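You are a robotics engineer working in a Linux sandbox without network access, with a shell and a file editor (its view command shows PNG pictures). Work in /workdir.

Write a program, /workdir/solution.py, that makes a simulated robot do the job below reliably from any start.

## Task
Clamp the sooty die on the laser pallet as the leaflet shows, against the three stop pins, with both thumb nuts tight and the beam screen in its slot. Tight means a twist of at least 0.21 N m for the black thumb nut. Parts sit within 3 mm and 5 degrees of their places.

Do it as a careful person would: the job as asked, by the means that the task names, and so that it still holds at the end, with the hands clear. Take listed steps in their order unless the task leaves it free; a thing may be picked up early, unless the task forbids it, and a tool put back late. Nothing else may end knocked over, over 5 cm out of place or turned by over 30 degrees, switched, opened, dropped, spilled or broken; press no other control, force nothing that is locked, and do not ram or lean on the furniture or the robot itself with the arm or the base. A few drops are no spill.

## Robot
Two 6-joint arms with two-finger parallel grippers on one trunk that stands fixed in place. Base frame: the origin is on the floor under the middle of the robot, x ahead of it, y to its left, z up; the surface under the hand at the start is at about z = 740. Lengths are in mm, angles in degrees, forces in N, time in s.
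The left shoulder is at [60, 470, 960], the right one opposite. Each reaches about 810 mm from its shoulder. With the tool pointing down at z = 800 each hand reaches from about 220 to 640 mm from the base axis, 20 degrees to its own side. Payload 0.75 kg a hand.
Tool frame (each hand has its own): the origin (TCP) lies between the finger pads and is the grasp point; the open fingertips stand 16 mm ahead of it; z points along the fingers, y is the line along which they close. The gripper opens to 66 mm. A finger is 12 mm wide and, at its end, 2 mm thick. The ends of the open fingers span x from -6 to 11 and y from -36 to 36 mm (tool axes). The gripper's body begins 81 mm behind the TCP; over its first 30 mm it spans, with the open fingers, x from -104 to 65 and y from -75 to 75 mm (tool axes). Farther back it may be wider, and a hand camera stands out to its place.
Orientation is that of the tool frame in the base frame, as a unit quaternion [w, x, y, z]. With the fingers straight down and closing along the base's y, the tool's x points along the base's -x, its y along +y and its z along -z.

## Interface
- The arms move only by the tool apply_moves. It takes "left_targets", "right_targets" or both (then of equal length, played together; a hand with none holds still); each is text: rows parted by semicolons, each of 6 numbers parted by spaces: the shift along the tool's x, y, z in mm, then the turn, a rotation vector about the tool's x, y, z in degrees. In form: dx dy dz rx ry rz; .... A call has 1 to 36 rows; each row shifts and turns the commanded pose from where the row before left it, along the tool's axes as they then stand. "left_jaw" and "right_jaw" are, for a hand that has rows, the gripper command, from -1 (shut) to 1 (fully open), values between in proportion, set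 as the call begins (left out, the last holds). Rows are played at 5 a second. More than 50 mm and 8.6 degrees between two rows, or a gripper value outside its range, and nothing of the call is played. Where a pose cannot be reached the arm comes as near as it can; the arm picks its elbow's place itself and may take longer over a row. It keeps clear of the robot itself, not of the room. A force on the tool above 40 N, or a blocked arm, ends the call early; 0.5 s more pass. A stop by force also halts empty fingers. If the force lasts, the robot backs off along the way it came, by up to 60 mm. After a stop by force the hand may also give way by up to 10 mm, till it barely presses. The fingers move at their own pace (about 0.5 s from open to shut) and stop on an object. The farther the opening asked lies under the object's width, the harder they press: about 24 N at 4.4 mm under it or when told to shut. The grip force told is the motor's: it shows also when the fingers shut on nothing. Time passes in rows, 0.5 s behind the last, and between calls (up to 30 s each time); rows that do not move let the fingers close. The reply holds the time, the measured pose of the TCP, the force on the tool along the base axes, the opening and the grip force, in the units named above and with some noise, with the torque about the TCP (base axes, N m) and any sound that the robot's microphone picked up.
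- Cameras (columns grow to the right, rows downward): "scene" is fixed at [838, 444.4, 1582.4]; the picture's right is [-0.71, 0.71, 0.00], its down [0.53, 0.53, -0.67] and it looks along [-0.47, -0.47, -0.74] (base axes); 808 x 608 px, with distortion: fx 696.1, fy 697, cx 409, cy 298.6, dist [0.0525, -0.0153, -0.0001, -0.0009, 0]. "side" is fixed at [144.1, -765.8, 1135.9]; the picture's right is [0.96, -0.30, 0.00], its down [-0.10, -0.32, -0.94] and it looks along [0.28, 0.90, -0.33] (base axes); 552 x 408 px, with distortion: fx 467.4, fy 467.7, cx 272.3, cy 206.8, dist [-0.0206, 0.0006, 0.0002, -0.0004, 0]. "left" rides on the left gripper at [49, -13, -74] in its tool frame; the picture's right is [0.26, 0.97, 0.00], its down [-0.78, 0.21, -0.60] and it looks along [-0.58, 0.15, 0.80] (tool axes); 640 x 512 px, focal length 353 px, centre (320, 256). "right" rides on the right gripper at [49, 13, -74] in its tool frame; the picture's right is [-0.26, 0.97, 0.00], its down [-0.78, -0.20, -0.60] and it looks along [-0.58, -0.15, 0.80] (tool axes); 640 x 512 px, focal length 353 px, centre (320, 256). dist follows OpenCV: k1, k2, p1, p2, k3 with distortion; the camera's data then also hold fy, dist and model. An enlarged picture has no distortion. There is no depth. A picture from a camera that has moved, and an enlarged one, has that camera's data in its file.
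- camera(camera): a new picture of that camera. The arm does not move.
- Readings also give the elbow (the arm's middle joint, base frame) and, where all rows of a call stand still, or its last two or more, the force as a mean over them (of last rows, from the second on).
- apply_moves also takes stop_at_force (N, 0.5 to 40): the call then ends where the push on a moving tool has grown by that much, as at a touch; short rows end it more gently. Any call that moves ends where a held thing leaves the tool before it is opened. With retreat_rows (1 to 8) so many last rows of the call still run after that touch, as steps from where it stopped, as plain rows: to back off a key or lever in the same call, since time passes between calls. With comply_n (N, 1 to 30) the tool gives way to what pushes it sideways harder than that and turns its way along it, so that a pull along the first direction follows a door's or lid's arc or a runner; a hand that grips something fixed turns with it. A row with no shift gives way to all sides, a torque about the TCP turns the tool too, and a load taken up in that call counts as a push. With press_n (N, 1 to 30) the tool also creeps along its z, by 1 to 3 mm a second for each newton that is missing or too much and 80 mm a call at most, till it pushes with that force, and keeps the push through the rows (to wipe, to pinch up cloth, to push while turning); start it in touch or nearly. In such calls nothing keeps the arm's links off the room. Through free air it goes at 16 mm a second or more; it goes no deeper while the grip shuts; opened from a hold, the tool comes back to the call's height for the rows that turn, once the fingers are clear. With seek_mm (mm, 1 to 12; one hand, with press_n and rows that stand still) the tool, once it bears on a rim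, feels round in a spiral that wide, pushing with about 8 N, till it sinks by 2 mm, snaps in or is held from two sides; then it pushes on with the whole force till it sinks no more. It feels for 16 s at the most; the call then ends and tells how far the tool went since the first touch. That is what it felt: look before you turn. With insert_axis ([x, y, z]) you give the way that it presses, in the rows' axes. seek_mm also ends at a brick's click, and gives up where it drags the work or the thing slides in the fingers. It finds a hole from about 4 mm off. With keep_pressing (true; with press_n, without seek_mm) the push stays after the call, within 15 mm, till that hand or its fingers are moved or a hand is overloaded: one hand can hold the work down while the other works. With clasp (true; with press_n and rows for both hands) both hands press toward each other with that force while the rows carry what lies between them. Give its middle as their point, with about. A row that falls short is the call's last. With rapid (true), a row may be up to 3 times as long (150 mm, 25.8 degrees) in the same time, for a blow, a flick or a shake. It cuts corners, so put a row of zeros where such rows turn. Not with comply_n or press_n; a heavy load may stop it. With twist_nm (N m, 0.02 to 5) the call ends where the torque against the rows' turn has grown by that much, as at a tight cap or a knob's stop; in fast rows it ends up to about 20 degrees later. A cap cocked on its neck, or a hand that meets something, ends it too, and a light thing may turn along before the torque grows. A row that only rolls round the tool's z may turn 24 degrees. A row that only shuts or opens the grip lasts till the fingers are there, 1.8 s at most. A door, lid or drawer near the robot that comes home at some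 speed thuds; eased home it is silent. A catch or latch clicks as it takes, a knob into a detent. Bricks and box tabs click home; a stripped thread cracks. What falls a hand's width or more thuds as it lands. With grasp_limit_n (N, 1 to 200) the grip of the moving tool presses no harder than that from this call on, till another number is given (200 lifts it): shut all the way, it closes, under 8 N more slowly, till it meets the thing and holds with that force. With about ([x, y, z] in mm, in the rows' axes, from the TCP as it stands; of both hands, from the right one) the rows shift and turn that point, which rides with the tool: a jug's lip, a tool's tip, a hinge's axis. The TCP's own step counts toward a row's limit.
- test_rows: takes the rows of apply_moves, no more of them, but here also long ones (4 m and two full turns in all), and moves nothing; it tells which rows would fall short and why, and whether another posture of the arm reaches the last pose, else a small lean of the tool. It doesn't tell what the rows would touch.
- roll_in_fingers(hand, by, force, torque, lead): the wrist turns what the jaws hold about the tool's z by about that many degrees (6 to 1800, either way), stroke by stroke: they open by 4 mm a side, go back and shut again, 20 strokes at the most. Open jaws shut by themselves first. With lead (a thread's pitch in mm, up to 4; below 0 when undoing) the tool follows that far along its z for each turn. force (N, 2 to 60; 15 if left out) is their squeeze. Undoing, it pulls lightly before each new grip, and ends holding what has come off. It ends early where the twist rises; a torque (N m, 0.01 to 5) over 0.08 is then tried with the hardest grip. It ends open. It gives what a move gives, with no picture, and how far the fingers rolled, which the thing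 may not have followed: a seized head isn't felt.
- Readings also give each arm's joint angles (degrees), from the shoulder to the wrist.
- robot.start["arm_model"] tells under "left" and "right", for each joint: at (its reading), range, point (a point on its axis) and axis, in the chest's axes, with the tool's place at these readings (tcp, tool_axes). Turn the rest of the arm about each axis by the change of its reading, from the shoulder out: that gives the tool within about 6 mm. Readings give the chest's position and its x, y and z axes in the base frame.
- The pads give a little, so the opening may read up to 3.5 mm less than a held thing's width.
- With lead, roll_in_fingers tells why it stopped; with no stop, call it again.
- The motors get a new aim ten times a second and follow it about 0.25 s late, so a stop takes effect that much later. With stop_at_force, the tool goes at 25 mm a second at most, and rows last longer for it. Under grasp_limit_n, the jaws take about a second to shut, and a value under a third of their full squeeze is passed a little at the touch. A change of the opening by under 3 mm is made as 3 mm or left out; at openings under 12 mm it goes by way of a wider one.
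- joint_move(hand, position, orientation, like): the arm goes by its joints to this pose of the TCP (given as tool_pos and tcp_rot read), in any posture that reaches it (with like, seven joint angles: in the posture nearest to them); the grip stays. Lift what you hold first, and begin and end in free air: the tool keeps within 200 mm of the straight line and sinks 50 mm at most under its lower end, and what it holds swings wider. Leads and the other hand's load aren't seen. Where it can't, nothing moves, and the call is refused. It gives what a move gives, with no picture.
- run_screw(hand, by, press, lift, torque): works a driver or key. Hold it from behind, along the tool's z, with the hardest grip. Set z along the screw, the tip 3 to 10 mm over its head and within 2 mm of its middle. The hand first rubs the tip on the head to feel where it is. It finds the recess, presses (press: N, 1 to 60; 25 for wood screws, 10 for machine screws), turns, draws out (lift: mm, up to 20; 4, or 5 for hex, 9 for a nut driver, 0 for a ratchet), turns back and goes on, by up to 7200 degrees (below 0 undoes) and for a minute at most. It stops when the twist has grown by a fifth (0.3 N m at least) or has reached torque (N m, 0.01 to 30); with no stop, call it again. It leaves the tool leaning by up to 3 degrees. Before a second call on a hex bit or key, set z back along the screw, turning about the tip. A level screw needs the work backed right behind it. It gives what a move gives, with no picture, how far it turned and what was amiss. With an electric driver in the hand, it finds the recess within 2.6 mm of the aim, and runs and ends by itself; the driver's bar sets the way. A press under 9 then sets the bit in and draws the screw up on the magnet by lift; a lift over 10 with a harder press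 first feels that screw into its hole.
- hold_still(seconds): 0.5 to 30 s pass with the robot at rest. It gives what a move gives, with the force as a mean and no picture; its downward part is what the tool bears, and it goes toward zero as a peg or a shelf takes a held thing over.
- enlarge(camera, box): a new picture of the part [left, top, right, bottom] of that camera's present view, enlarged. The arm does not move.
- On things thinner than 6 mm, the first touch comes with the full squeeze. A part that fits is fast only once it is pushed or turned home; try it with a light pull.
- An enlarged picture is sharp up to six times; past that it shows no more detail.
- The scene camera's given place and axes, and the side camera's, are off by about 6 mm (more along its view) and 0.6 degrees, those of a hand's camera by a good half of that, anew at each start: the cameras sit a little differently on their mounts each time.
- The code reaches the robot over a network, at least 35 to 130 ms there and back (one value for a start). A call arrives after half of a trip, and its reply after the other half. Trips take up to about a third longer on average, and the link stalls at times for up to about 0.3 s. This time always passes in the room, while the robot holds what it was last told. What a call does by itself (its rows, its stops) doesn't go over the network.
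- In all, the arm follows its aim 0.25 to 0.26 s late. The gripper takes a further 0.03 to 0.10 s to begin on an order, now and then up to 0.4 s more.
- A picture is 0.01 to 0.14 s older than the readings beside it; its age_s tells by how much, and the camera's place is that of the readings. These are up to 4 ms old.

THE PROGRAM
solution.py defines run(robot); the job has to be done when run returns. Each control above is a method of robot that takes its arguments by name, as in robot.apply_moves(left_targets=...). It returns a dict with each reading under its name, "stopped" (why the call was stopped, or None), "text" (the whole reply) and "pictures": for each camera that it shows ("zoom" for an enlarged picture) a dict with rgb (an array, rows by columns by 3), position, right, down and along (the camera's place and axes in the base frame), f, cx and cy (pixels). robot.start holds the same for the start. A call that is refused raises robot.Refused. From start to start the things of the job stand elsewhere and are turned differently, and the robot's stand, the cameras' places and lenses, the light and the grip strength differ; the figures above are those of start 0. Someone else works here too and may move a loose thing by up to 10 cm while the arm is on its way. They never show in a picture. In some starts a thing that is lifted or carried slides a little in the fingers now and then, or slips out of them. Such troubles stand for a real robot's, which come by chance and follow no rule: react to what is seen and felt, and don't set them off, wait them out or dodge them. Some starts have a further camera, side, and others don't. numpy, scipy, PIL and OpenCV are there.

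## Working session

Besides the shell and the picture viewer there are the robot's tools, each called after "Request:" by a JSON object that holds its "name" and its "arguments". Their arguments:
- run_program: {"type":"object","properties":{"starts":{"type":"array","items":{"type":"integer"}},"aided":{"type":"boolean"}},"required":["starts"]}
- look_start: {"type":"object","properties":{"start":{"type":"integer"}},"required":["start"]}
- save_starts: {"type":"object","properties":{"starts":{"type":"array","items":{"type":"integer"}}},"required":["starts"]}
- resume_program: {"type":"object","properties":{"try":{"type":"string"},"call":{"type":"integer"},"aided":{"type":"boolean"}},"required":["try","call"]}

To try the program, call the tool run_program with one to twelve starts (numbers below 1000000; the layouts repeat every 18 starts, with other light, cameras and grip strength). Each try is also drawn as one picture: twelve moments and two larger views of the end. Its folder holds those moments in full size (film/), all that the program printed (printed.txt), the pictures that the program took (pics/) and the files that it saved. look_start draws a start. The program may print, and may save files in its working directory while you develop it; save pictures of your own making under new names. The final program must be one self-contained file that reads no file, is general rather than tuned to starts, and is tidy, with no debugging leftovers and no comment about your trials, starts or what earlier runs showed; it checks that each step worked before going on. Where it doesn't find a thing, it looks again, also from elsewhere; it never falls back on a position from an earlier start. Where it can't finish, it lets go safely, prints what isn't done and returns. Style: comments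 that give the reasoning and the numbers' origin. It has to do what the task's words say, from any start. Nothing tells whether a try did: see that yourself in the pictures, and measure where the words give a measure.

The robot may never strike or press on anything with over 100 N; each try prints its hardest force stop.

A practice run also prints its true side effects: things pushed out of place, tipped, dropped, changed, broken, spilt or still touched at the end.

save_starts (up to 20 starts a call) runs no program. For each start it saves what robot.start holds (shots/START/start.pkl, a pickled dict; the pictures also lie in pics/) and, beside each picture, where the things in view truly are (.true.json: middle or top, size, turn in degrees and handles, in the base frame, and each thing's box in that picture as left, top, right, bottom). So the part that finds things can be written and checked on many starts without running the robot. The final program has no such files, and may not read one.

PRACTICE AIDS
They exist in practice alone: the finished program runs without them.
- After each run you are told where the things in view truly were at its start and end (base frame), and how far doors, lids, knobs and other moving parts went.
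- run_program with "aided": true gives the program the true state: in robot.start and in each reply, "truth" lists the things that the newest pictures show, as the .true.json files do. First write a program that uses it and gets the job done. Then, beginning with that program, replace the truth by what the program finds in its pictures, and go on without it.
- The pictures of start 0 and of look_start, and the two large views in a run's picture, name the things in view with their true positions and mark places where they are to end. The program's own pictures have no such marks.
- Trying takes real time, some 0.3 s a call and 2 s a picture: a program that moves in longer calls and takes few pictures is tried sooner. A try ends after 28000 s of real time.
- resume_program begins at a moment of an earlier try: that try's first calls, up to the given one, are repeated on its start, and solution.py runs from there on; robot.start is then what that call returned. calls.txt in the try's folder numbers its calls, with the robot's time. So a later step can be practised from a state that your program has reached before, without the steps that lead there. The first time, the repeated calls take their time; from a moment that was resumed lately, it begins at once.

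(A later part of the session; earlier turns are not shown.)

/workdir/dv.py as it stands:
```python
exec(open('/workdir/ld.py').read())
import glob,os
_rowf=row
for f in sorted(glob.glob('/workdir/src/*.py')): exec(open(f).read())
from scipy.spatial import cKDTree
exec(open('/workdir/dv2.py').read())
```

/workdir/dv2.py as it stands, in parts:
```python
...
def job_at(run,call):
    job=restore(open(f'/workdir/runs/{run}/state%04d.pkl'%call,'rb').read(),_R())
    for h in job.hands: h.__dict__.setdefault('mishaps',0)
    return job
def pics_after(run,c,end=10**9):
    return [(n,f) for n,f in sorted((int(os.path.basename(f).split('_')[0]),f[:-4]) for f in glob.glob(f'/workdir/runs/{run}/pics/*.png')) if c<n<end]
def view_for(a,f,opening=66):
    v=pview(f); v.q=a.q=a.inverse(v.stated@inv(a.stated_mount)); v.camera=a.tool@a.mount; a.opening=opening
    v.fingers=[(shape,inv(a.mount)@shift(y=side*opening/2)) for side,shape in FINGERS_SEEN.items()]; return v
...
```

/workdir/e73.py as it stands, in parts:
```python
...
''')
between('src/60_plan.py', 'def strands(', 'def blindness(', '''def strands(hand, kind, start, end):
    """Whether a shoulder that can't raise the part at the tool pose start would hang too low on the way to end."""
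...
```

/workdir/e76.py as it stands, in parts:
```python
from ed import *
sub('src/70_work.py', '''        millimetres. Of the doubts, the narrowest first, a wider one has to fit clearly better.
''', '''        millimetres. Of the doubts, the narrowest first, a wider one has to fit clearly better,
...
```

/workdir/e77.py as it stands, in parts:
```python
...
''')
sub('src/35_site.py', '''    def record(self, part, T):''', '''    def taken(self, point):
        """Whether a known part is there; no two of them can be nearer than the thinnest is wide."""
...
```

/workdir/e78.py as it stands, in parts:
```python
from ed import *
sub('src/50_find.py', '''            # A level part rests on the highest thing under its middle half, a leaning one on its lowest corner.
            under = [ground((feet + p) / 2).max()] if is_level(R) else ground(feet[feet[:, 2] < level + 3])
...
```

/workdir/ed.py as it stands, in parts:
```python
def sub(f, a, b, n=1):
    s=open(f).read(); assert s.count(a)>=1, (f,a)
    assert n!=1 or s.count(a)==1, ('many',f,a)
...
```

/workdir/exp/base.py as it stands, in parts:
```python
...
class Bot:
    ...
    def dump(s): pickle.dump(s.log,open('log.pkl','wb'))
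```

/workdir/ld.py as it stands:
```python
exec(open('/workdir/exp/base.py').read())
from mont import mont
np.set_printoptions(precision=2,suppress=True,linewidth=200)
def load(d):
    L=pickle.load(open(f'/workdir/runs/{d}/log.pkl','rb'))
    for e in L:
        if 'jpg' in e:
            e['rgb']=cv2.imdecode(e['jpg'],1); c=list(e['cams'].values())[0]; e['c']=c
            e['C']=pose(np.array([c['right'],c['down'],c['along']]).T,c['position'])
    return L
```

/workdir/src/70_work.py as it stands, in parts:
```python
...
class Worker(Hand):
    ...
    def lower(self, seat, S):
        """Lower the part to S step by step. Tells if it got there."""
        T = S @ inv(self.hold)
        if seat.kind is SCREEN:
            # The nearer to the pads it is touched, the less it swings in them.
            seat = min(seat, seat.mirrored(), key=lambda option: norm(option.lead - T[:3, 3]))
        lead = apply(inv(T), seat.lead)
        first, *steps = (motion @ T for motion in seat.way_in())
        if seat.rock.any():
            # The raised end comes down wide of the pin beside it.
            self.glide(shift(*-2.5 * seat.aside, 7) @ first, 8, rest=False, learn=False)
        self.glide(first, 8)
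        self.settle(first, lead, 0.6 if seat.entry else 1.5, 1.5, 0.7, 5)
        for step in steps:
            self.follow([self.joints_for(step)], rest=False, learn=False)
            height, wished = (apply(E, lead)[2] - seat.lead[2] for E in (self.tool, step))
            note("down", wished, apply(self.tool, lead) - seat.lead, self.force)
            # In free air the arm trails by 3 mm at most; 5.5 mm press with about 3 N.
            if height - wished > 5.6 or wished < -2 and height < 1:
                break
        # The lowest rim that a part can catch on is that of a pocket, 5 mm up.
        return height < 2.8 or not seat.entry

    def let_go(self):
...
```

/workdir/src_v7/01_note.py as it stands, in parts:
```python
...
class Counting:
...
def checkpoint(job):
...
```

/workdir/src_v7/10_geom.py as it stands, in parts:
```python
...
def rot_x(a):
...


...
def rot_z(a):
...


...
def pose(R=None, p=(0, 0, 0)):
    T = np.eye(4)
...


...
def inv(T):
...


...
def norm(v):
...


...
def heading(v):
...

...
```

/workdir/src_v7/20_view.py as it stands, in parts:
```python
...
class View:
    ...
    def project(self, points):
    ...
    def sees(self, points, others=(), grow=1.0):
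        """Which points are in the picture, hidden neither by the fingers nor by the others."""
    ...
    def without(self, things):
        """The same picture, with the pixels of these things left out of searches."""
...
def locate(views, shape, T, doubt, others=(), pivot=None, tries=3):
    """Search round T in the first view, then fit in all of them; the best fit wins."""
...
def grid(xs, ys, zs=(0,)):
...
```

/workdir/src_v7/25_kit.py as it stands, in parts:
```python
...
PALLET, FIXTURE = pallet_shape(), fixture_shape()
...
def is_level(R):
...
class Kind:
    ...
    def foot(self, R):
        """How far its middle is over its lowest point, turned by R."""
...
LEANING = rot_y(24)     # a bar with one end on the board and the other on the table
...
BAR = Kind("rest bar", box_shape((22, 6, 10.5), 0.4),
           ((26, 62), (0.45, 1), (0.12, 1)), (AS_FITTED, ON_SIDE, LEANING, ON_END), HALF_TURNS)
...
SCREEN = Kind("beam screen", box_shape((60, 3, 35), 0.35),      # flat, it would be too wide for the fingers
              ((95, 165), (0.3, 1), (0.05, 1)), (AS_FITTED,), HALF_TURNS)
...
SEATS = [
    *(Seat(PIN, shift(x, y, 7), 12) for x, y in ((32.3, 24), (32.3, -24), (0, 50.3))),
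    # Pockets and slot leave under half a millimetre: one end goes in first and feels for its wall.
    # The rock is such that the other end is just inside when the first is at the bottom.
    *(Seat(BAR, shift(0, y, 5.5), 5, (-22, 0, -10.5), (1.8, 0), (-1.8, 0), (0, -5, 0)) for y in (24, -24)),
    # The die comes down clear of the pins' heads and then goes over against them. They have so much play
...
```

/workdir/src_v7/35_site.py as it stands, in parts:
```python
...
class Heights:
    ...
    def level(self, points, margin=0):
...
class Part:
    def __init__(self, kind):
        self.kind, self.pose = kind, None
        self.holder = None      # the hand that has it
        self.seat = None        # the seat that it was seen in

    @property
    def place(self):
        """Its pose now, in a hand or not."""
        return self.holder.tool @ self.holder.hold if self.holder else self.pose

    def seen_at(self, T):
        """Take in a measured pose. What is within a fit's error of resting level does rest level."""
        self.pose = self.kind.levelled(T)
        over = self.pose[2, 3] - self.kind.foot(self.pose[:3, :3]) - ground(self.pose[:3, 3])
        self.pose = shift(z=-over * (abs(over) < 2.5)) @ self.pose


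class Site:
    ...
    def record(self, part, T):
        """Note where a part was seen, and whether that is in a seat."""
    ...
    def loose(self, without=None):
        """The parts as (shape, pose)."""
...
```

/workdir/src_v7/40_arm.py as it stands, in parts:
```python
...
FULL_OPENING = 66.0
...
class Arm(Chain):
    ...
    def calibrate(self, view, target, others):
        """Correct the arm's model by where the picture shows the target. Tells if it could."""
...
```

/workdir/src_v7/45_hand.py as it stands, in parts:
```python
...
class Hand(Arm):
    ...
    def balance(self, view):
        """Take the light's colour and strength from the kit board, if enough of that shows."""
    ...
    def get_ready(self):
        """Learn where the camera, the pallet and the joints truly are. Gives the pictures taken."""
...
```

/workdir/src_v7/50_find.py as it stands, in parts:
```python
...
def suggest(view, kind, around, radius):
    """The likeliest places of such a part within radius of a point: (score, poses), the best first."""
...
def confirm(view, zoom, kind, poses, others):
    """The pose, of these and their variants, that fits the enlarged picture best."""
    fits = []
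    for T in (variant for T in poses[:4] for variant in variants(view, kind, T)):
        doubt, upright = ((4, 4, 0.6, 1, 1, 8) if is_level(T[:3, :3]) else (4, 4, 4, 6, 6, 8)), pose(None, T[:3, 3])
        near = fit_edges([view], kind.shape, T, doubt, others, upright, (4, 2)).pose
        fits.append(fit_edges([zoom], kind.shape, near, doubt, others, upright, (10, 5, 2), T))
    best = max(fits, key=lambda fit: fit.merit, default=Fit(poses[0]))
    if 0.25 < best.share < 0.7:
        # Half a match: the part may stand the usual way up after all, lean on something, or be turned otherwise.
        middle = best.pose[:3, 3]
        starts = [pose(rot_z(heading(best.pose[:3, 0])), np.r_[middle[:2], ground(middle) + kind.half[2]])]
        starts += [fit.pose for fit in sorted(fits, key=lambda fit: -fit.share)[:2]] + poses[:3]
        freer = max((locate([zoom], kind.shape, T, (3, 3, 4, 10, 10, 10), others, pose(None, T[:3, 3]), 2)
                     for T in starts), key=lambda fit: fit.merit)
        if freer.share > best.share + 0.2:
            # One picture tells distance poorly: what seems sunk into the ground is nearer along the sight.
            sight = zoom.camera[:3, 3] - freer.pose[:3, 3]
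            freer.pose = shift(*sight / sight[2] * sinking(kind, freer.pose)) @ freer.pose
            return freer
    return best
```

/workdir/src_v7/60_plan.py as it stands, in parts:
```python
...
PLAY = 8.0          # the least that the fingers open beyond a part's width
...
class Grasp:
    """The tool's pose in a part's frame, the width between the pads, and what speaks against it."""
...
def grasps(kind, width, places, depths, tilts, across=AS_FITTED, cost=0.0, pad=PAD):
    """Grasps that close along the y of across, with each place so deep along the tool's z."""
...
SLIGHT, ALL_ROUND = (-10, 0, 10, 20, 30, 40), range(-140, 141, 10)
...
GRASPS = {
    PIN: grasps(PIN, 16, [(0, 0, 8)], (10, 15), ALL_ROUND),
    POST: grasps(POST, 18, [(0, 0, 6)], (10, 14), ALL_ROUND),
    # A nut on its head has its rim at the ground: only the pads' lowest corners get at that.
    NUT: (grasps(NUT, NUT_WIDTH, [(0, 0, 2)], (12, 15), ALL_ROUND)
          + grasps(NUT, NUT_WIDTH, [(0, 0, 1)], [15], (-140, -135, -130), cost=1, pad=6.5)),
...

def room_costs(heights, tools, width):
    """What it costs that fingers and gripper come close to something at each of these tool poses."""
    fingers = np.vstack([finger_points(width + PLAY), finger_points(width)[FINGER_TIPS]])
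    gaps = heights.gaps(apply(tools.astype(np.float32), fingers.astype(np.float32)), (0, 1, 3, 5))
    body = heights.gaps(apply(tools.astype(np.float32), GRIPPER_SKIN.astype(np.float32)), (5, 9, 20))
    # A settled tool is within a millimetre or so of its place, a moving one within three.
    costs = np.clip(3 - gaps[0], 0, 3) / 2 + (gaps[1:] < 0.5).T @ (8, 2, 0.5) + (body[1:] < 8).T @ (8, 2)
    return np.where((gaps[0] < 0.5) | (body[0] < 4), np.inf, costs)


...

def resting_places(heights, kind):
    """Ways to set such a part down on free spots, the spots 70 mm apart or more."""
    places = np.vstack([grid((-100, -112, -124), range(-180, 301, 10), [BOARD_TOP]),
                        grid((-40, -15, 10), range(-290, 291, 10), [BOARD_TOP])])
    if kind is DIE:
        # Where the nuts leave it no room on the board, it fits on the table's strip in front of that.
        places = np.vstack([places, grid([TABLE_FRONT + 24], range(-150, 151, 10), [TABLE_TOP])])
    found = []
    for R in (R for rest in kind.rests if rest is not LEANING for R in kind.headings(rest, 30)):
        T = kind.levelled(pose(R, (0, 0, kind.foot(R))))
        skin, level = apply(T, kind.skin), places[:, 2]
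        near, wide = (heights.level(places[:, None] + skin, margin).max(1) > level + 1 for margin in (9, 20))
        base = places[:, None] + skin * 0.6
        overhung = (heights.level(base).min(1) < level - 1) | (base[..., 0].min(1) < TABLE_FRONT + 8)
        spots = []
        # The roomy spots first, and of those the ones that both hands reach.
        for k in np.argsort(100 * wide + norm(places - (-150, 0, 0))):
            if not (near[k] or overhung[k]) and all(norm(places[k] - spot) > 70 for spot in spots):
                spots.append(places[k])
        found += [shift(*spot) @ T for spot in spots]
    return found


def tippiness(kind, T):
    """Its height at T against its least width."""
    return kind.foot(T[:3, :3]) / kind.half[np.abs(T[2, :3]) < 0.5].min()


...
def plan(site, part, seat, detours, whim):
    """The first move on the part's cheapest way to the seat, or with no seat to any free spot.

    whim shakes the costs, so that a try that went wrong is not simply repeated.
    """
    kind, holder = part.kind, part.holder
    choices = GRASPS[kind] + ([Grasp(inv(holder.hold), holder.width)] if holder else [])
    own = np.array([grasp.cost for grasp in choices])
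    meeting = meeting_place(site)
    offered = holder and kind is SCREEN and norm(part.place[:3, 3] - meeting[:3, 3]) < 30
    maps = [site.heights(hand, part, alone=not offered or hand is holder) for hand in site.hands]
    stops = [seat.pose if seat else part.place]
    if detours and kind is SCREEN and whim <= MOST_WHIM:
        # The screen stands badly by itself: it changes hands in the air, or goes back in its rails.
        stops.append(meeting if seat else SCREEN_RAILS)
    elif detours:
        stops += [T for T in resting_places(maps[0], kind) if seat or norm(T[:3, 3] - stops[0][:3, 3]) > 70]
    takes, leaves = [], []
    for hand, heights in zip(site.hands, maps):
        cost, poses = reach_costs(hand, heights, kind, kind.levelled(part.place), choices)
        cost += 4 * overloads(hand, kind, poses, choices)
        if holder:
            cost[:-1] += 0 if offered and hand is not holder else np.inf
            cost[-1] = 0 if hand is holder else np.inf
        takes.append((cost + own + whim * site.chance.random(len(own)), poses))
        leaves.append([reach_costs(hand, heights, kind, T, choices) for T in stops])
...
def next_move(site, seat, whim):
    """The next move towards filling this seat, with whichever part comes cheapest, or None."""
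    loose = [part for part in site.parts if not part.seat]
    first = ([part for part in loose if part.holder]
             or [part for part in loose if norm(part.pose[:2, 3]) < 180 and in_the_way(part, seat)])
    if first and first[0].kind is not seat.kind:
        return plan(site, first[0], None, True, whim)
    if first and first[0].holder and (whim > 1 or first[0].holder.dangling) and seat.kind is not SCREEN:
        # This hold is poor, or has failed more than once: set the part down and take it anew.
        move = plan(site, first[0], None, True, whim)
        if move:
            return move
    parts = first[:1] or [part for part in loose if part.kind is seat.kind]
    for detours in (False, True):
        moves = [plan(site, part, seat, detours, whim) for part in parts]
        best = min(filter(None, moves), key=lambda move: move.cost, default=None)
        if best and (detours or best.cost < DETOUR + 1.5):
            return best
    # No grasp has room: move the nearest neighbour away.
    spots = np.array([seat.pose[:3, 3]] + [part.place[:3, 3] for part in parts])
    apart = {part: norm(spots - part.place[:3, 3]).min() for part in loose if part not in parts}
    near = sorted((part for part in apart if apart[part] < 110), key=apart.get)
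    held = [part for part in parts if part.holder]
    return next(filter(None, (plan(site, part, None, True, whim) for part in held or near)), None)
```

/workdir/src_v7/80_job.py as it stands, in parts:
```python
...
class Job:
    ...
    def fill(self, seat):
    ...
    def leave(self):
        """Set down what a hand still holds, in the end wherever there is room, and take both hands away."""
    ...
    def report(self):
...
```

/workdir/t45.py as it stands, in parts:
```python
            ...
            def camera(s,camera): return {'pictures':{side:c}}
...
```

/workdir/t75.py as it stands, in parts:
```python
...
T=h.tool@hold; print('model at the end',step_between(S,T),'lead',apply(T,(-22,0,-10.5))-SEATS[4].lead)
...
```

```bash
cd /workdir; python - <<'EOF'
from ed import *
sub('src/70_work.py','''        # The lowest rim that a part can catch on is that of a pocket, 5 mm up.
        return height < 2.8 or not seat.entry
''','''        # Caught on its pocket's 5 mm rim, a rocked bar swings level in the pads and lets the hand sink by
        # half of that. The other rims are 7 mm high or more.
        return height < min(0.3 * seat.entry, 2.8) or not seat.entry
''')
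sub('src/60_plan.py','''def room_costs(''','''def pinches(kind, T):
    """Last resorts for a box that lies askew at T: they close level across it, on whichever edges stand out."""
    across = T[:3, :3].T @ rot_z(heading(T[:3, 0]))
    width = np.ptp(kind.corners @ across[:, 1])
    return grasps(kind, width, [(0, 0, 0)], (12, 14, 16), SLIGHT, across) if width + PLAY < FULL_OPENING else []


def room_costs(''')
sub('src/60_plan.py','''def resting_places(heights, kind):
    """Ways to set such a part down on free spots, the spots 70 mm apart or more."""''','''def resting_places(heights, kind, rests):
    """Ways to set such a part down on free spots in one of these rests, the spots 70 mm apart or more."""''')
sub('src/60_plan.py','for R in (R for rest in kind.rests if rest is not LEANING','for R in (R for rest in rests if rest is not LEANING')
sub('src/60_plan.py','''    """Its height at T against its least width."""
    return kind.foot(T[:3, :3]) / kind.half[np.abs(T[2, :3]) < 0.5].min()
''','''    """Its height at T against its least width. Let go askew it is sure to tip, which is the last resort."""
    return kind.foot(T[:3, :3]) / kind.half[np.abs(T[2, :3]) < 0.5].min() if is_level(T[:3, :3]) else 50
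''')
sub('src/60_plan.py','''    choices = GRASPS[kind] + ([Grasp(inv(holder.hold), holder.width)] if holder else [])
''','''    choices, rests = GRASPS[kind], kind.rests
    if not (seat or kind.round or kind is SCREEN or is_level(part.place[:3, :3])):
        # Set down as it is on open ground, it falls into one of its rests.
        choices, rests = choices + pinches(kind, part.place), rests + (part.place[:3, :3],)
    choices = choices + ([Grasp(inv(holder.hold), holder.width)] if holder else [])
''')
sub('src/60_plan.py','''        stops += [T for T in resting_places(maps[0], kind) if seat or norm(T[:3, 3] - stops[0][:3, 3]) > 70]
''','''        stops += [T for T in resting_places(maps[0], kind, rests) if seat or norm(T[:3, 3] - stops[0][:3, 3]) > 70]
''')
sub('src/60_plan.py','''    # No grasp has room: move the nearest neighbour away.
''','''    # No grasp has room: move the nearest neighbour away, or else a part that lies askew.
''')
sub('src/60_plan.py','''    held = [part for part in parts if part.holder]
    return next(filter(None, (plan(site, part, None, True, whim) for part in held or near)), None)
''','''    askew = [part for part in parts if not is_level(part.place[:3, :3])]
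    held = [part for part in parts if part.holder]
    return next(filter(None, (plan(site, part, None, True, whim) for part in held or near + askew)), None)
''')
EOF
cat > t76.py <<'EOF'
exec(open('dv.py').read())
exec(open('t75.py').read().split("z=view_for(h,R+'275_zoom'")[0].split('\n',1)[1])
# the tipped bar in the pictures that were taken of it
cs=[int(f[-8:-4]) for f in sorted(glob.glob('runs/020_start51/state*'))]
job2=job_at('020_start51',cs[5]); site2=job2.site; print([(p.kind.name,bool(p.seat)) for p in site2.parts])
bar=[p for p in site2.parts if p.seat is SEATS[4]][0]; others=site2.loose(bar)+[(FIXTURE,np.eye(4))]
P=pics_after(run,296,515)
for k,(n,f) in enumerate(P):
    if 'left' in f:
        v=view_for(h,f); h.calibrate(v,FIXTURE,site2.loose()); h.balance(v)
        if not v.sees(np.array([0,-21,5.]))[0]: continue
        G=suggest(v.without(site2.loose(bar)),BAR,np.array([0,-21,0.]),40)[:3]
        for m,g in P[k+1:k+4]:
            if 'zoom' not in g: break
            z=view_for(h,g)
            for s,poses in G:
                if norm(z.project(poses[0][:3,3])-z.size/2)<60:
                    fit=confirm(v,z,BAR,poses,others); print(n,m,'%.2f %.2f'%(s,fit.share),fit.count,fit.pose[:3,3],fit.pose[:3,2],fit.pose[:3,0])
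                    if fit.share>.8: best=fit.pose
import pickle; pickle.dump(best,open('tipped.pkl','wb'))
EOF
timeout 560 python t76.py
```

```text
0.9463087248322147
True
[('thumb nut', False), ('thumb nut', False), ('stop pin', True), ('rest bar', True), ('rest bar', True), ('stop pin', True), ('stop pin', True), ('heel post', False), ('heel post', False), ('strap clamp', False), ('die', False), ('beam screen', False), ('strap clamp', False)]
297 298 0.59 0.60 132 [ -3.33 -11.31  10.01] [-0.11 -0.29  0.95] [-0.97 -0.16 -0.16]
297 298 0.42 0.59 121 [ -1.16 -15.25   6.42] [-0.   -1.    0.05] [ 1.   -0.   -0.01]
307 308 0.62 0.17 34 [ -0.47 -18.97   5.93] [-0.06 -1.    0.01] [ 1.   -0.06 -0.  ]
307 308 0.46 0.44 121 [ -6.33 -16.35  15.26] [-0.29 -0.13  0.95] [-0.95 -0.09 -0.3 ]
307 309 0.62 0.96 235 [  1.73 -22.19   1.54] [ 0.02 -0.86 -0.51] [1.   0.01 0.02]
307 309 0.46 0.38 106 [ -2.47 -14.44  21.22] [-0.28 -0.12  0.95] [-0.95 -0.09 -0.29]
307 309 0.30 0.51 81 [-14.04 -18.97  19.93] [1.   0.03 0.08] [ 0.09 -0.3  -0.95]
365 366 0.31 0.50 99 [ -7.93 -10.16   5.61] [ 0.01 -1.   -0.04] [1.   0.01 0.  ]
365 366 0.28 0.38 74 [-19.04   6.29  17.25] [-0.   -0.55  0.83] [-0.09 -0.83 -0.55]
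365 366 0.05 0.22 47 [-25.34  14.69  21.71] [-0.75  0.67 -0.  ] [-0. -0. -1.]
372 373 0.37 0.34 79 [-17.86  -2.36  18.75] [-0.3  -0.38  0.87] [-0.75 -0.47 -0.46]
372 373 0.34 0.95 247 [  2.45 -23.18   3.  ] [-0.   -0.87 -0.49] [ 1. -0. -0.]
435 436 0.25 0.57 106 [-13.71  -9.61   5.89] [ 0.01  1.   -0.01] [-1.    0.01  0.01]
435 436 0.23 0.65 31 [ -5.2  -22.76  -0.47] [-0.05 -0.45  0.89] [-0.31 -0.84 -0.44]
435 436 0.04 0.14 25 [-35.22  19.71  21.79] [ 0.79  0.62 -0.  ] [-0. -0. -1.]
438 439 0.37 0.63 121 [-3.56 -9.83  5.92] [-0.01 -1.    0.02] [ 1.   -0.01 -0.01]
438 439 0.32 0.70 113 [-8.55  8.41 16.25] [-0.   -0.47  0.88] [-0.43 -0.8  -0.43]
443 444 0.31 0.42 74 [-16.78   9.63  18.69] [ 0.02 -0.54  0.84] [-0.03 -0.84 -0.54]
443 444 0.26 0.56 110 [-12.15 -10.42   5.38] [0.01 1.   0.02] [-1.    0.01  0.01]
443 444 0.04 0.21 47 [-23.34  17.21  21.73] [-0.02  1.   -0.01] [-0.   -0.01 -1.  ]
446 447 0.38 0.56 111 [ -3.94 -10.64   5.73] [ 0.03 -1.   -0.03] [1.   0.03 0.01]
446 447 0.36 0.56 114 [-7.15 -1.93 13.18] [-0.12 -0.42  0.9 ] [-0.79 -0.51 -0.35]
453 454 0.50 0.40 113 [-16.2   -6.06  15.45] [ 0.27 -0.32  0.91] [ 0.84 -0.37 -0.39]
453 454 0.44 0.58 119 [ -2.3  -15.49   6.21] [-0.   -1.    0.06] [ 1.   -0.   -0.01]
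453 454 0.08 0.17 41 [-20.41  -0.49  21.95] [1.   0.01 0.01] [ 0.01  0.   -1.  ]
489 490 0.40 0.56 115 [ -3.87 -12.78   6.04] [ 0.   -1.    0.04] [ 1.  0. -0.]
489 490 0.36 0.38 91 [-14.46   2.53  16.5 ] [-0.15 -0.47  0.87] [-0.56 -0.68 -0.47]
```

```bash
cd /workdir; python - <<'EOF'
from ed import *
sub('src/50_find.py','''        freer = max((locate(''','''        if kind is BAR:
            # With a long edge in a pocket, it lies a third of the way between side and foot.
            starts += [best.pose @ pose(rot_x(roll)) for roll in (-30, 30)]
        freer = max((locate(''')
EOF
timeout 560 python t76.py
```

```text
0.9463087248322147
True
[('thumb nut', False), ('thumb nut', False), ('stop pin', True), ('rest bar', True), ('rest bar', True), ('stop pin', True), ('stop pin', True), ('heel post', False), ('heel post', False), ('strap clamp', False), ('die', False), ('beam screen', False), ('strap clamp', False)]
297 298 0.59 0.60 132 [ -3.33 -11.31  10.01] [-0.11 -0.29  0.95] [-0.97 -0.16 -0.16]
297 298 0.42 0.94 234 [  0.2  -21.76   4.48] [ 0.01 -0.87 -0.5 ] [1.   0.01 0.  ]
307 308 0.62 0.17 34 [ -0.47 -18.97   5.93] [-0.06 -1.    0.01] [ 1.   -0.06 -0.  ]
307 308 0.46 0.44 121 [ -6.33 -16.35  15.26] [-0.29 -0.13  0.95] [-0.95 -0.09 -0.3 ]
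307 309 0.62 0.96 235 [  1.73 -22.19   1.54] [ 0.02 -0.86 -0.51] [1.   0.01 0.02]
307 309 0.46 0.60 109 [ -5.24 -20.15  20.7 ] [-0.14  0.36  0.92] [-0.99 -0.05 -0.13]
307 309 0.30 0.51 81 [-14.04 -18.97  19.93] [1.   0.03 0.08] [ 0.09 -0.3  -0.95]
365 366 0.31 0.94 240 [ -0.63 -20.33   5.62] [-0.03 -0.87 -0.48] [ 1.   -0.02 -0.02]
365 366 0.28 0.38 74 [-19.04   6.29  17.25] [-0.   -0.55  0.83] [-0.09 -0.83 -0.55]
365 366 0.05 0.22 47 [-25.34  14.69  21.71] [-0.75  0.67 -0.  ] [-0. -0. -1.]
372 373 0.37 0.34 79 [-17.86  -2.36  18.75] [-0.3  -0.38  0.87] [-0.75 -0.47 -0.46]
372 373 0.34 0.96 256 [  1.73 -22.61   3.6 ] [-0.01 -0.87 -0.49] [ 1.   -0.   -0.01]
435 436 0.25 0.79 140 [ -5.56 -13.64   8.57] [0.02 0.85 0.53] [-1.    0.02  0.01]
435 436 0.23 0.65 31 [ -5.2  -22.76  -0.47] [-0.05 -0.45  0.89] [-0.31 -0.84 -0.44]
435 436 0.04 0.14 25 [-35.22  19.71  21.79] [ 0.79  0.62 -0.  ] [-0. -0. -1.]
438 439 0.37 0.88 153 [ -2.91 -15.36   8.31] [-0.03 -0.87 -0.49] [ 1.   -0.03 -0.02]
438 439 0.32 0.70 113 [-8.55  8.41 16.25] [-0.   -0.47  0.88] [-0.43 -0.8  -0.43]
443 444 0.31 0.42 74 [-16.78   9.63  18.69] [ 0.02 -0.54  0.84] [-0.03 -0.84 -0.54]
443 444 0.26 0.80 208 [ -2.82 -17.94   7.15] [0.05 0.87 0.48] [-1.    0.04  0.03]
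443 444 0.04 0.21 47 [-23.34  17.21  21.73] [-0.02  1.   -0.01] [-0.   -0.01 -1.  ]
446 447 0.38 0.83 189 [ -1.71 -18.14   7.52] [ 0.11 -0.86 -0.49] [0.99 0.09 0.06]
446 447 0.36 0.56 114 [-7.15 -1.93 13.18] [-0.12 -0.42  0.9 ] [-0.79 -0.51 -0.35]
453 454 0.50 0.40 113 [-16.2   -6.06  15.45] [ 0.27 -0.32  0.91] [ 0.84 -0.37 -0.39]
453 454 0.44 0.94 234 [  0.25 -21.86   4.51] [-0.01 -0.87 -0.5 ] [ 1.   -0.01 -0.01]
453 454 0.08 0.17 41 [-20.41  -0.49  21.95] [1.   0.01 0.01] [ 0.01  0.   -1.  ]
489 490 0.40 0.96 239 [  0.92 -22.12   4.33] [-0.03 -0.88 -0.48] [ 1.   -0.02 -0.02]
489 490 0.36 0.38 91 [-14.46   2.53  16.5 ] [-0.15 -0.47  0.87] [-0.56 -0.68 -0.47]
```

```bash
cd /workdir; cat > t77.py <<'EOF'
exec(open('dv.py').read())
import time
for run in ('020_start51','021_start54','021_start56'):
  cs=[int(f[-8:-4]) for f in sorted(glob.glob(f'runs/{run}/state*'))]
  for k,(y,roll) in ((4,(3,-60)),(4,(-3,60)),(3,(3,-60)),(3,(-3,60))):
    job=job_at(run,cs[5]); site=job.site
    for h in job.hands: h.q=h.goal=h.parking
    bar=[p for p in site.parts if p.seat is SEATS[k]][0]
    site.record(bar,SEATS[k].pose@pose(rot_x(roll),(0,y,-0.5))); t=time.time()
    m=next_move(site,SEATS[k],0)
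    print(run,k,y,'%.1fs'%(time.time()-t),m and (m.hand.side,m.part.kind.name,round(m.cost,1),str(m.seat),round(m.grasp.width,1),(m.start@m.grasp.tool)[:3,3],(m.start@m.grasp.tool)[:3,2],(m.start@m.grasp.tool)[:3,1],m.end[:3,3],m.end[:3,2]))
EOF
python t77.py
```

```text
020_start51 4 3 8.4s ('left', 'rest bar', np.float64(15.1), 'the rest bar at (-124, -20) on the pallet', np.float64(23.9), array([ -7.22, -21.  ,  19.83]), array([ 0.64, -0.  , -0.77]), array([ 0.,  1., -0.]), array([-124.  ,  -20.  ,    1.88]), array([ 0., -1., -0.]))
020_start51 4 -3 6.4s ('left', 'rest bar', np.float64(15.1), 'the rest bar at (-124, 190) on the pallet', np.float64(23.9), array([ -7.22, -27.  ,  19.83]), array([ 0.64,  0.  , -0.77]), array([0., 1., 0.]), array([-124.  ,  190.  ,    1.88]), array([0.87, 0.5 , 0.  ]))
020_start51 3 3 6.9s None
020_start51 3 -3 7.1s None
021_start54 4 3 8.4s ('right', 'rest bar', np.float64(15.1), 'the rest bar at (-40, -260) on the pallet', np.float64(23.9), array([ -7.22, -21.  ,  19.83]), array([ 0.64, -0.  , -0.77]), array([ 0.,  1., -0.]), array([ -40.  , -260.  ,    1.88]), array([ 0.87, -0.5 , -0.  ]))
021_start54 4 -3 8.7s ('right', 'rest bar', np.float64(15.1), 'the rest bar at (-40, -260) on the pallet', np.float64(23.9), array([ -7.22, -27.  ,  19.83]), array([ 0.64,  0.  , -0.77]), array([0., 1., 0.]), array([ -40.  , -260.  ,    1.88]), array([-0.87, -0.5 , -0.  ]))
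021_start54 3 3 5.2s ('left', 'thumb nut', np.float64(5.5), 'the thumb nut at (-15, 150) on the pallet', 29.5, array([-95.02,  60.08,   1.5 ]), array([ 0.,  0., -1.]), array([0., 1., 0.]), array([-15. , 150. , -12.5]), array([0., 0., 1.]))
021_start54 3 -3 4.8s ('left', 'thumb nut', np.float64(5.5), 'the thumb nut at (-15, 150) on the pallet', 29.5, array([-95.02,  60.08,   1.5 ]), array([ 0.,  0., -1.]), array([0., 1., 0.]), array([-15. , 150. , -12.5]), array([0., 0., 1.]))
021_start56 4 3 7.7s ('right', 'rest bar', np.float64(15.1), 'the rest bar at (10, -290) on the pallet', np.float64(23.9), array([ -7.22, -21.  ,  19.83]), array([ 0.64, -0.  , -0.77]), array([ 0.,  1., -0.]), array([  10.  , -290.  ,    1.88]), array([ 0.5 , -0.87, -0.  ]))
021_start56 4 -3 9.3s ('right', 'rest bar', np.float64(15.1), 'the rest bar at (-124, -160) on the pallet', np.float64(23.9), array([ -7.22, -27.  ,  19.83]), array([ 0.64,  0.  , -0.77]), array([0., 1., 0.]), array([-124.  , -160.  ,    1.88]), array([0.5 , 0.87, 0.  ]))
021_start56 3 3 7.6s None
021_start56 3 -3 8.6s None
```

```bash
cd /workdir; python - <<'EOF'
from ed import *
sub('src/60_plan.py','''    return grasps(kind, width, [(0, 0, 0)], (12, 14, 16), SLIGHT, across) if width + PLAY < FULL_OPENING else []
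''','''    places = grid(np.linspace(-0.75, 0.75, 5) * kind.half[0], [0])
    return grasps(kind, width, places, (13, 16), SLIGHT, across) if width + PLAY < FULL_OPENING else []
''')
s=open('t77.py').read().replace("    site.record(bar,","    if k==3: site.parts=[p for p in site.parts if p.seat is not SEATS[4]]\n    site.record(bar,")
open('t77.py','w').write(s)
EOF
python t77.py | cut -c1-260
```

```text
020_start51 4 3 9.7s ('left', 'rest bar', np.float64(14.9), 'the rest bar at (-124, -20) on the pallet', np.float64(23.9), array([ -7.22, -21.  ,  19.83]), array([ 0.64, -0.  , -0.77]), array([ 0.,  1., -0.]), array([-124.  ,  -20.  ,    1.88]), array([ 0., -1
020_start51 4 -3 8.3s ('left', 'rest bar', np.float64(14.9), 'the rest bar at (-112, 250) on the pallet', np.float64(23.9), array([ -7.22, -27.  ,  19.83]), array([ 0.64,  0.  , -0.77]), array([0., 1., 0.]), array([-112.  ,  250.  ,    1.88]), array([1., 0., 0
020_start51 3 3 7.6s ('left', 'rest bar', np.float64(15.7), 'the rest bar at (-100, -20) on the pallet', np.float64(23.9), array([-23.63,  27.  ,  19.83]), array([ 0.64, -0.  , -0.77]), array([ 0.,  1., -0.]), array([-100.  ,  -20.  ,    1.88]), array([-0.5 , 
020_start51 3 -3 6.7s ('left', 'rest bar', np.float64(15.7), 'the rest bar at (-124, 60) on the pallet', np.float64(23.9), array([-23.63,  21.  ,  19.83]), array([ 0.64,  0.  , -0.77]), array([0., 1., 0.]), array([-124.  ,   60.  ,    1.88]), array([-1., -0., 
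021_start54 4 3 6.3s ('left', 'rest bar', np.float64(14.9), 'the rest bar at (10, 250) on the pallet', np.float64(23.9), array([ -7.22, -21.  ,  19.83]), array([ 0.64, -0.  , -0.77]), array([ 0.,  1., -0.]), array([ 10.  , 250.  ,   1.88]), array([-0.5 ,  0.87
021_start54 4 -3 6.7s ('left', 'rest bar', np.float64(14.9), 'the rest bar at (10, 270) on the pallet', np.float64(23.9), array([ -7.22, -27.  ,  19.83]), array([ 0.64,  0.  , -0.77]), array([0., 1., 0.]), array([ 10.  , 270.  ,   1.88]), array([ 0.87, -0.5 , 
021_start54 3 3 4.3s ('left', 'thumb nut', np.float64(5.5), 'the thumb nut at (-15, 150) on the pallet', 29.5, array([-95.02,  60.08,   1.5 ]), array([ 0.,  0., -1.]), array([0., 1., 0.]), array([-15. , 150. , -12.5]), array([0., 0., 1.]))
021_start54 3 -3 4.3s ('left', 'thumb nut', np.float64(5.5), 'the thumb nut at (-15, 150) on the pallet', 29.5, array([-95.02,  60.08,   1.5 ]), array([ 0.,  0., -1.]), array([0., 1., 0.]), array([-15. , 150. , -12.5]), array([0., 0., 1.]))
021_start56 4 3 7.9s ('right', 'rest bar', np.float64(15.0), 'the rest bar at (10, -290) on the pallet', np.float64(23.9), array([ -7.22, -21.  ,  19.83]), array([ 0.64, -0.  , -0.77]), array([ 0.,  1., -0.]), array([  10.  , -290.  ,    1.88]), array([ 0.5 , 
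021_start56 4 -3 7.7s ('right', 'rest bar', np.float64(14.9), 'the rest bar at (-124, -160) on the pallet', np.float64(23.9), array([ -7.22, -27.  ,  19.83]), array([ 0.64,  0.  , -0.77]), array([0., 1., 0.]), array([-124.  , -160.  ,    1.88]), array([0.5 , 0
021_start56 3 3 8.6s ('left', 'rest bar', np.float64(15.7), 'the rest bar at (-40, 160) on the pallet', np.float64(23.9), array([-23.63,  27.  ,  19.83]), array([ 0.64, -0.  , -0.77]), array([ 0.,  1., -0.]), array([-40.  , 160.  ,   1.88]), array([-0.5 , -0.8
021_start56 3 -3 7.9s ('left', 'rest bar', np.float64(15.7), 'the rest bar at (-100, 120) on the pallet', np.float64(23.9), array([-23.63,  21.  ,  19.83]), array([ 0.64,  0.  , -0.77]), array([0., 1., 0.]), array([-100.  ,  120.  ,    1.88]), array([1., 0., 0
```

```bash
cd /workdir; python - <<'EOF'
from ed import *
sub('src/35_site.py','''    def seen_at(self, T):''','''    @property
    def askew(self):
        """Whether it is a box with no face level."""
        return not (self.kind.round or is_level(self.place[:3, :3]))

    def seen_at(self, T):''')
sub('src/60_plan.py','''    if not (seat or kind.round or kind is SCREEN or is_level(part.place[:3, :3])):
''','''    if part.askew and not seat and kind is not SCREEN:
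''')
sub('src/60_plan.py','''    askew = [part for part in parts if not is_level(part.place[:3, :3])]
''','''    askew = [part for part in parts if part.askew]
''')
sub('src/60_plan.py','held or near + askew','held or askew + near')
sub('src/60_plan.py','move the nearest neighbour away, or else a part that lies askew.','move a part that lies askew, or else the nearest neighbour.')
sub('src/60_plan.py','(13, 16), SLIGHT, across) if','(13, 16), SLIGHT, across, 3) if')
EOF
cat > harness.py <<'EOF'


class _Fresh:
    def __init__(s, r):
        s.r, s.Refused = r, r.Refused
        a = r.camera(camera='left'); b = r.camera(camera='right')
        s.start = dict(r.hold_still(seconds=0.5)); s.start['pictures'] = dict(a['pictures'], **b['pictures'])
    def __getattr__(s, k): return getattr(s.r, k)


def run(robot):
    job = Job(Counting(_Fresh(robot)))
    job.get_ready()
    job.site.clues = [np.zeros(3)]
    try:
        for seat in SEATS[:6]:
            checkpoint(job)
            job.fill(seat)
    except Hopeless as reason:
        print('Giving up', reason)
    job.leave()
    job.report()
EOF
./mk.sh harness.py; python lint.py | grep -v "in top"; python t77.py | cut -c1-120
```

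```text
attrs? ['BytesIO', 'Pickler', 'Unpickler', '__module__', 'apply_moves', 'cached_property', 'default_rng', 'discard', 'enlarge', 'equations', 'hold_still', 'joint_move', 'normal', 'process_time', 'simplices', 'time', 'uniform']
unused ['__getattr__', '__str__', 'persistent_id', 'persistent_load', 'restore', 'run']
long [27, 48, 2023]
020_start51 4 3 7.7s ('left', 'rest bar', np.float64(17.9), 'the rest bar at (-124, -20) on the pallet', np.float64(23.9
020_start51 4 -3 7.0s ('left', 'rest bar', np.float64(17.9), 'the rest bar at (-112, 250) on the pallet', np.float64(23.
020_start51 3 3 6.8s ('left', 'rest bar', np.float64(18.7), 'the rest bar at (-100, -20) on the pallet', np.float64(23.9
020_start51 3 -3 7.7s ('left', 'rest bar', np.float64(18.7), 'the rest bar at (-124, 60) on the pallet', np.float64(23.9
021_start54 4 3 7.1s ('left', 'rest bar', np.float64(17.9), 'the rest bar at (10, 250) on the pallet', np.float64(23.9),
021_start54 4 -3 7.6s ('left', 'rest bar', np.float64(17.9), 'the rest bar at (10, 270) on the pallet', np.float64(23.9)
021_start54 3 3 8.4s ('right', 'rest bar', np.float64(18.7), 'the rest bar at (-40, -260) on the pallet', np.float64(23.
021_start54 3 -3 10.6s ('left', 'rest bar', np.float64(18.7), 'the rest bar at (-124, 110) on the pallet', np.float64(23
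021_start56 4 3 9.8s ('right', 'rest bar', np.float64(18.0), 'the rest bar at (10, -290) on the pallet', np.float64(23.9
021_start56 4 -3 10.1s ('right', 'rest bar', np.float64(17.9), 'the rest bar at (-124, -160) on the pallet', np.float64(
021_start56 3 3 11.4s ('left', 'rest bar', np.float64(18.7), 'the rest bar at (-40, 160) on the pallet', np.float64(23.9
021_start56 3 -3 10.9s ('left', 'rest bar', np.float64(18.7), 'the rest bar at (-100, 120) on the pallet', np.float64(23
```

Request:
{"name": "resume_program", "arguments": {"try": "022_start123", "call": 260}}

```text
start 123: the program ran to its end; ended at 1411 s after 463 calls; force stops 0; side effects: none; picture: runs/024_start123/film.png
truly, at the start (base frame, mm): stop pin middle [545.0, 459.0, 759.0], turned -116.0 degrees; stop pin middle [621.0, 391.0, 759.0], turned 106.0 degrees; stop pin middle [562.0, 253.0, 771.0], turned -90.0 degrees; sooty die middle [476.0, -136.0, 761.0], turned 102.0 degrees; rest bar middle [487.0, 353.0, 762.0], turned 118.0 degrees; heel post middle [589.0, 429.0, 767.0], turned 158.0 degrees; strap clamp middle [410.0, -15.0, 766.0], turned -90.0 degrees; rest bar middle [465.0, 416.0, 750.0], turned 82.0 degrees; heel post middle [616.0, 343.0, 767.0], turned -129.0 degrees; strap clamp middle [410.0, -148.0, 766.0], turned -90.0 degrees; beam screen middle [572.0, -148.0, 787.0], turned -90.0 degrees; black thumb nut middle [410.0, 219.0, 759.0], turned 109.0 degrees; black thumb nut middle [393.0, 97.0, 759.0], turned -171.0 degrees; cream kit board middle [482.0, 80.0, 754.0], turned -90.0 degrees; laser pallet middle [524.0, 80.0, 794.0], turned -90.0 degrees
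truly, at the end (base frame, mm): stop pin middle [557.0, 56.0, 779.0], turned -115.0 degrees; stop pin middle [524.0, 131.0, 779.0], turned 96.0 degrees; stop pin middle [557.0, 104.0, 779.0], turned 139.0 degrees; sooty die middle [476.0, -136.0, 761.0], turned 102.0 degrees; rest bar middle [524.0, 104.0, 777.0], turned -90.0 degrees; heel post middle [589.0, 429.0, 767.0], turned 158.0 degrees; strap clamp middle [410.0, -15.0, 766.0], turned -90.0 degrees; rest bar middle [524.0, 59.0, 777.0], turned 90.0 degrees; heel post middle [616.0, 343.0, 767.0], turned -129.0 degrees; strap clamp middle [410.0, -148.0, 766.0], turned -90.0 degrees; beam screen middle [572.0, -148.0, 787.0], turned -90.0 degrees; black thumb nut middle [410.0, 219.0, 759.0], turned 109.0 degrees; black thumb nut middle [393.0, 97.0, 759.0], turned -171.0 degrees
Trouble: the rest bar is not where it was
Trouble: the rest bar is not where it was
Giving up no hand can bring the rest bar at (0, -24) on the pallet
Not done: the rest bar at (0, -24) on the pallet is not in place; the die at (0, 0) on the pallet is not in place; the heel post at (0, 100) on the pallet is not in place; the heel post at (0, -100) on the pallet is not in place; the strap clamp at (0, 72) on the pallet is not in place; the strap clamp at (0, -72) on the pallet is not in place; the thumb nut at (0, 70) on the pallet is not in place; the thumb nut at (0, -70) on the pallet is not in place; the beam screen at (52, 0) on the pallet is not in place; a thumb nut is not tight; a thumb nut is not tight
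```

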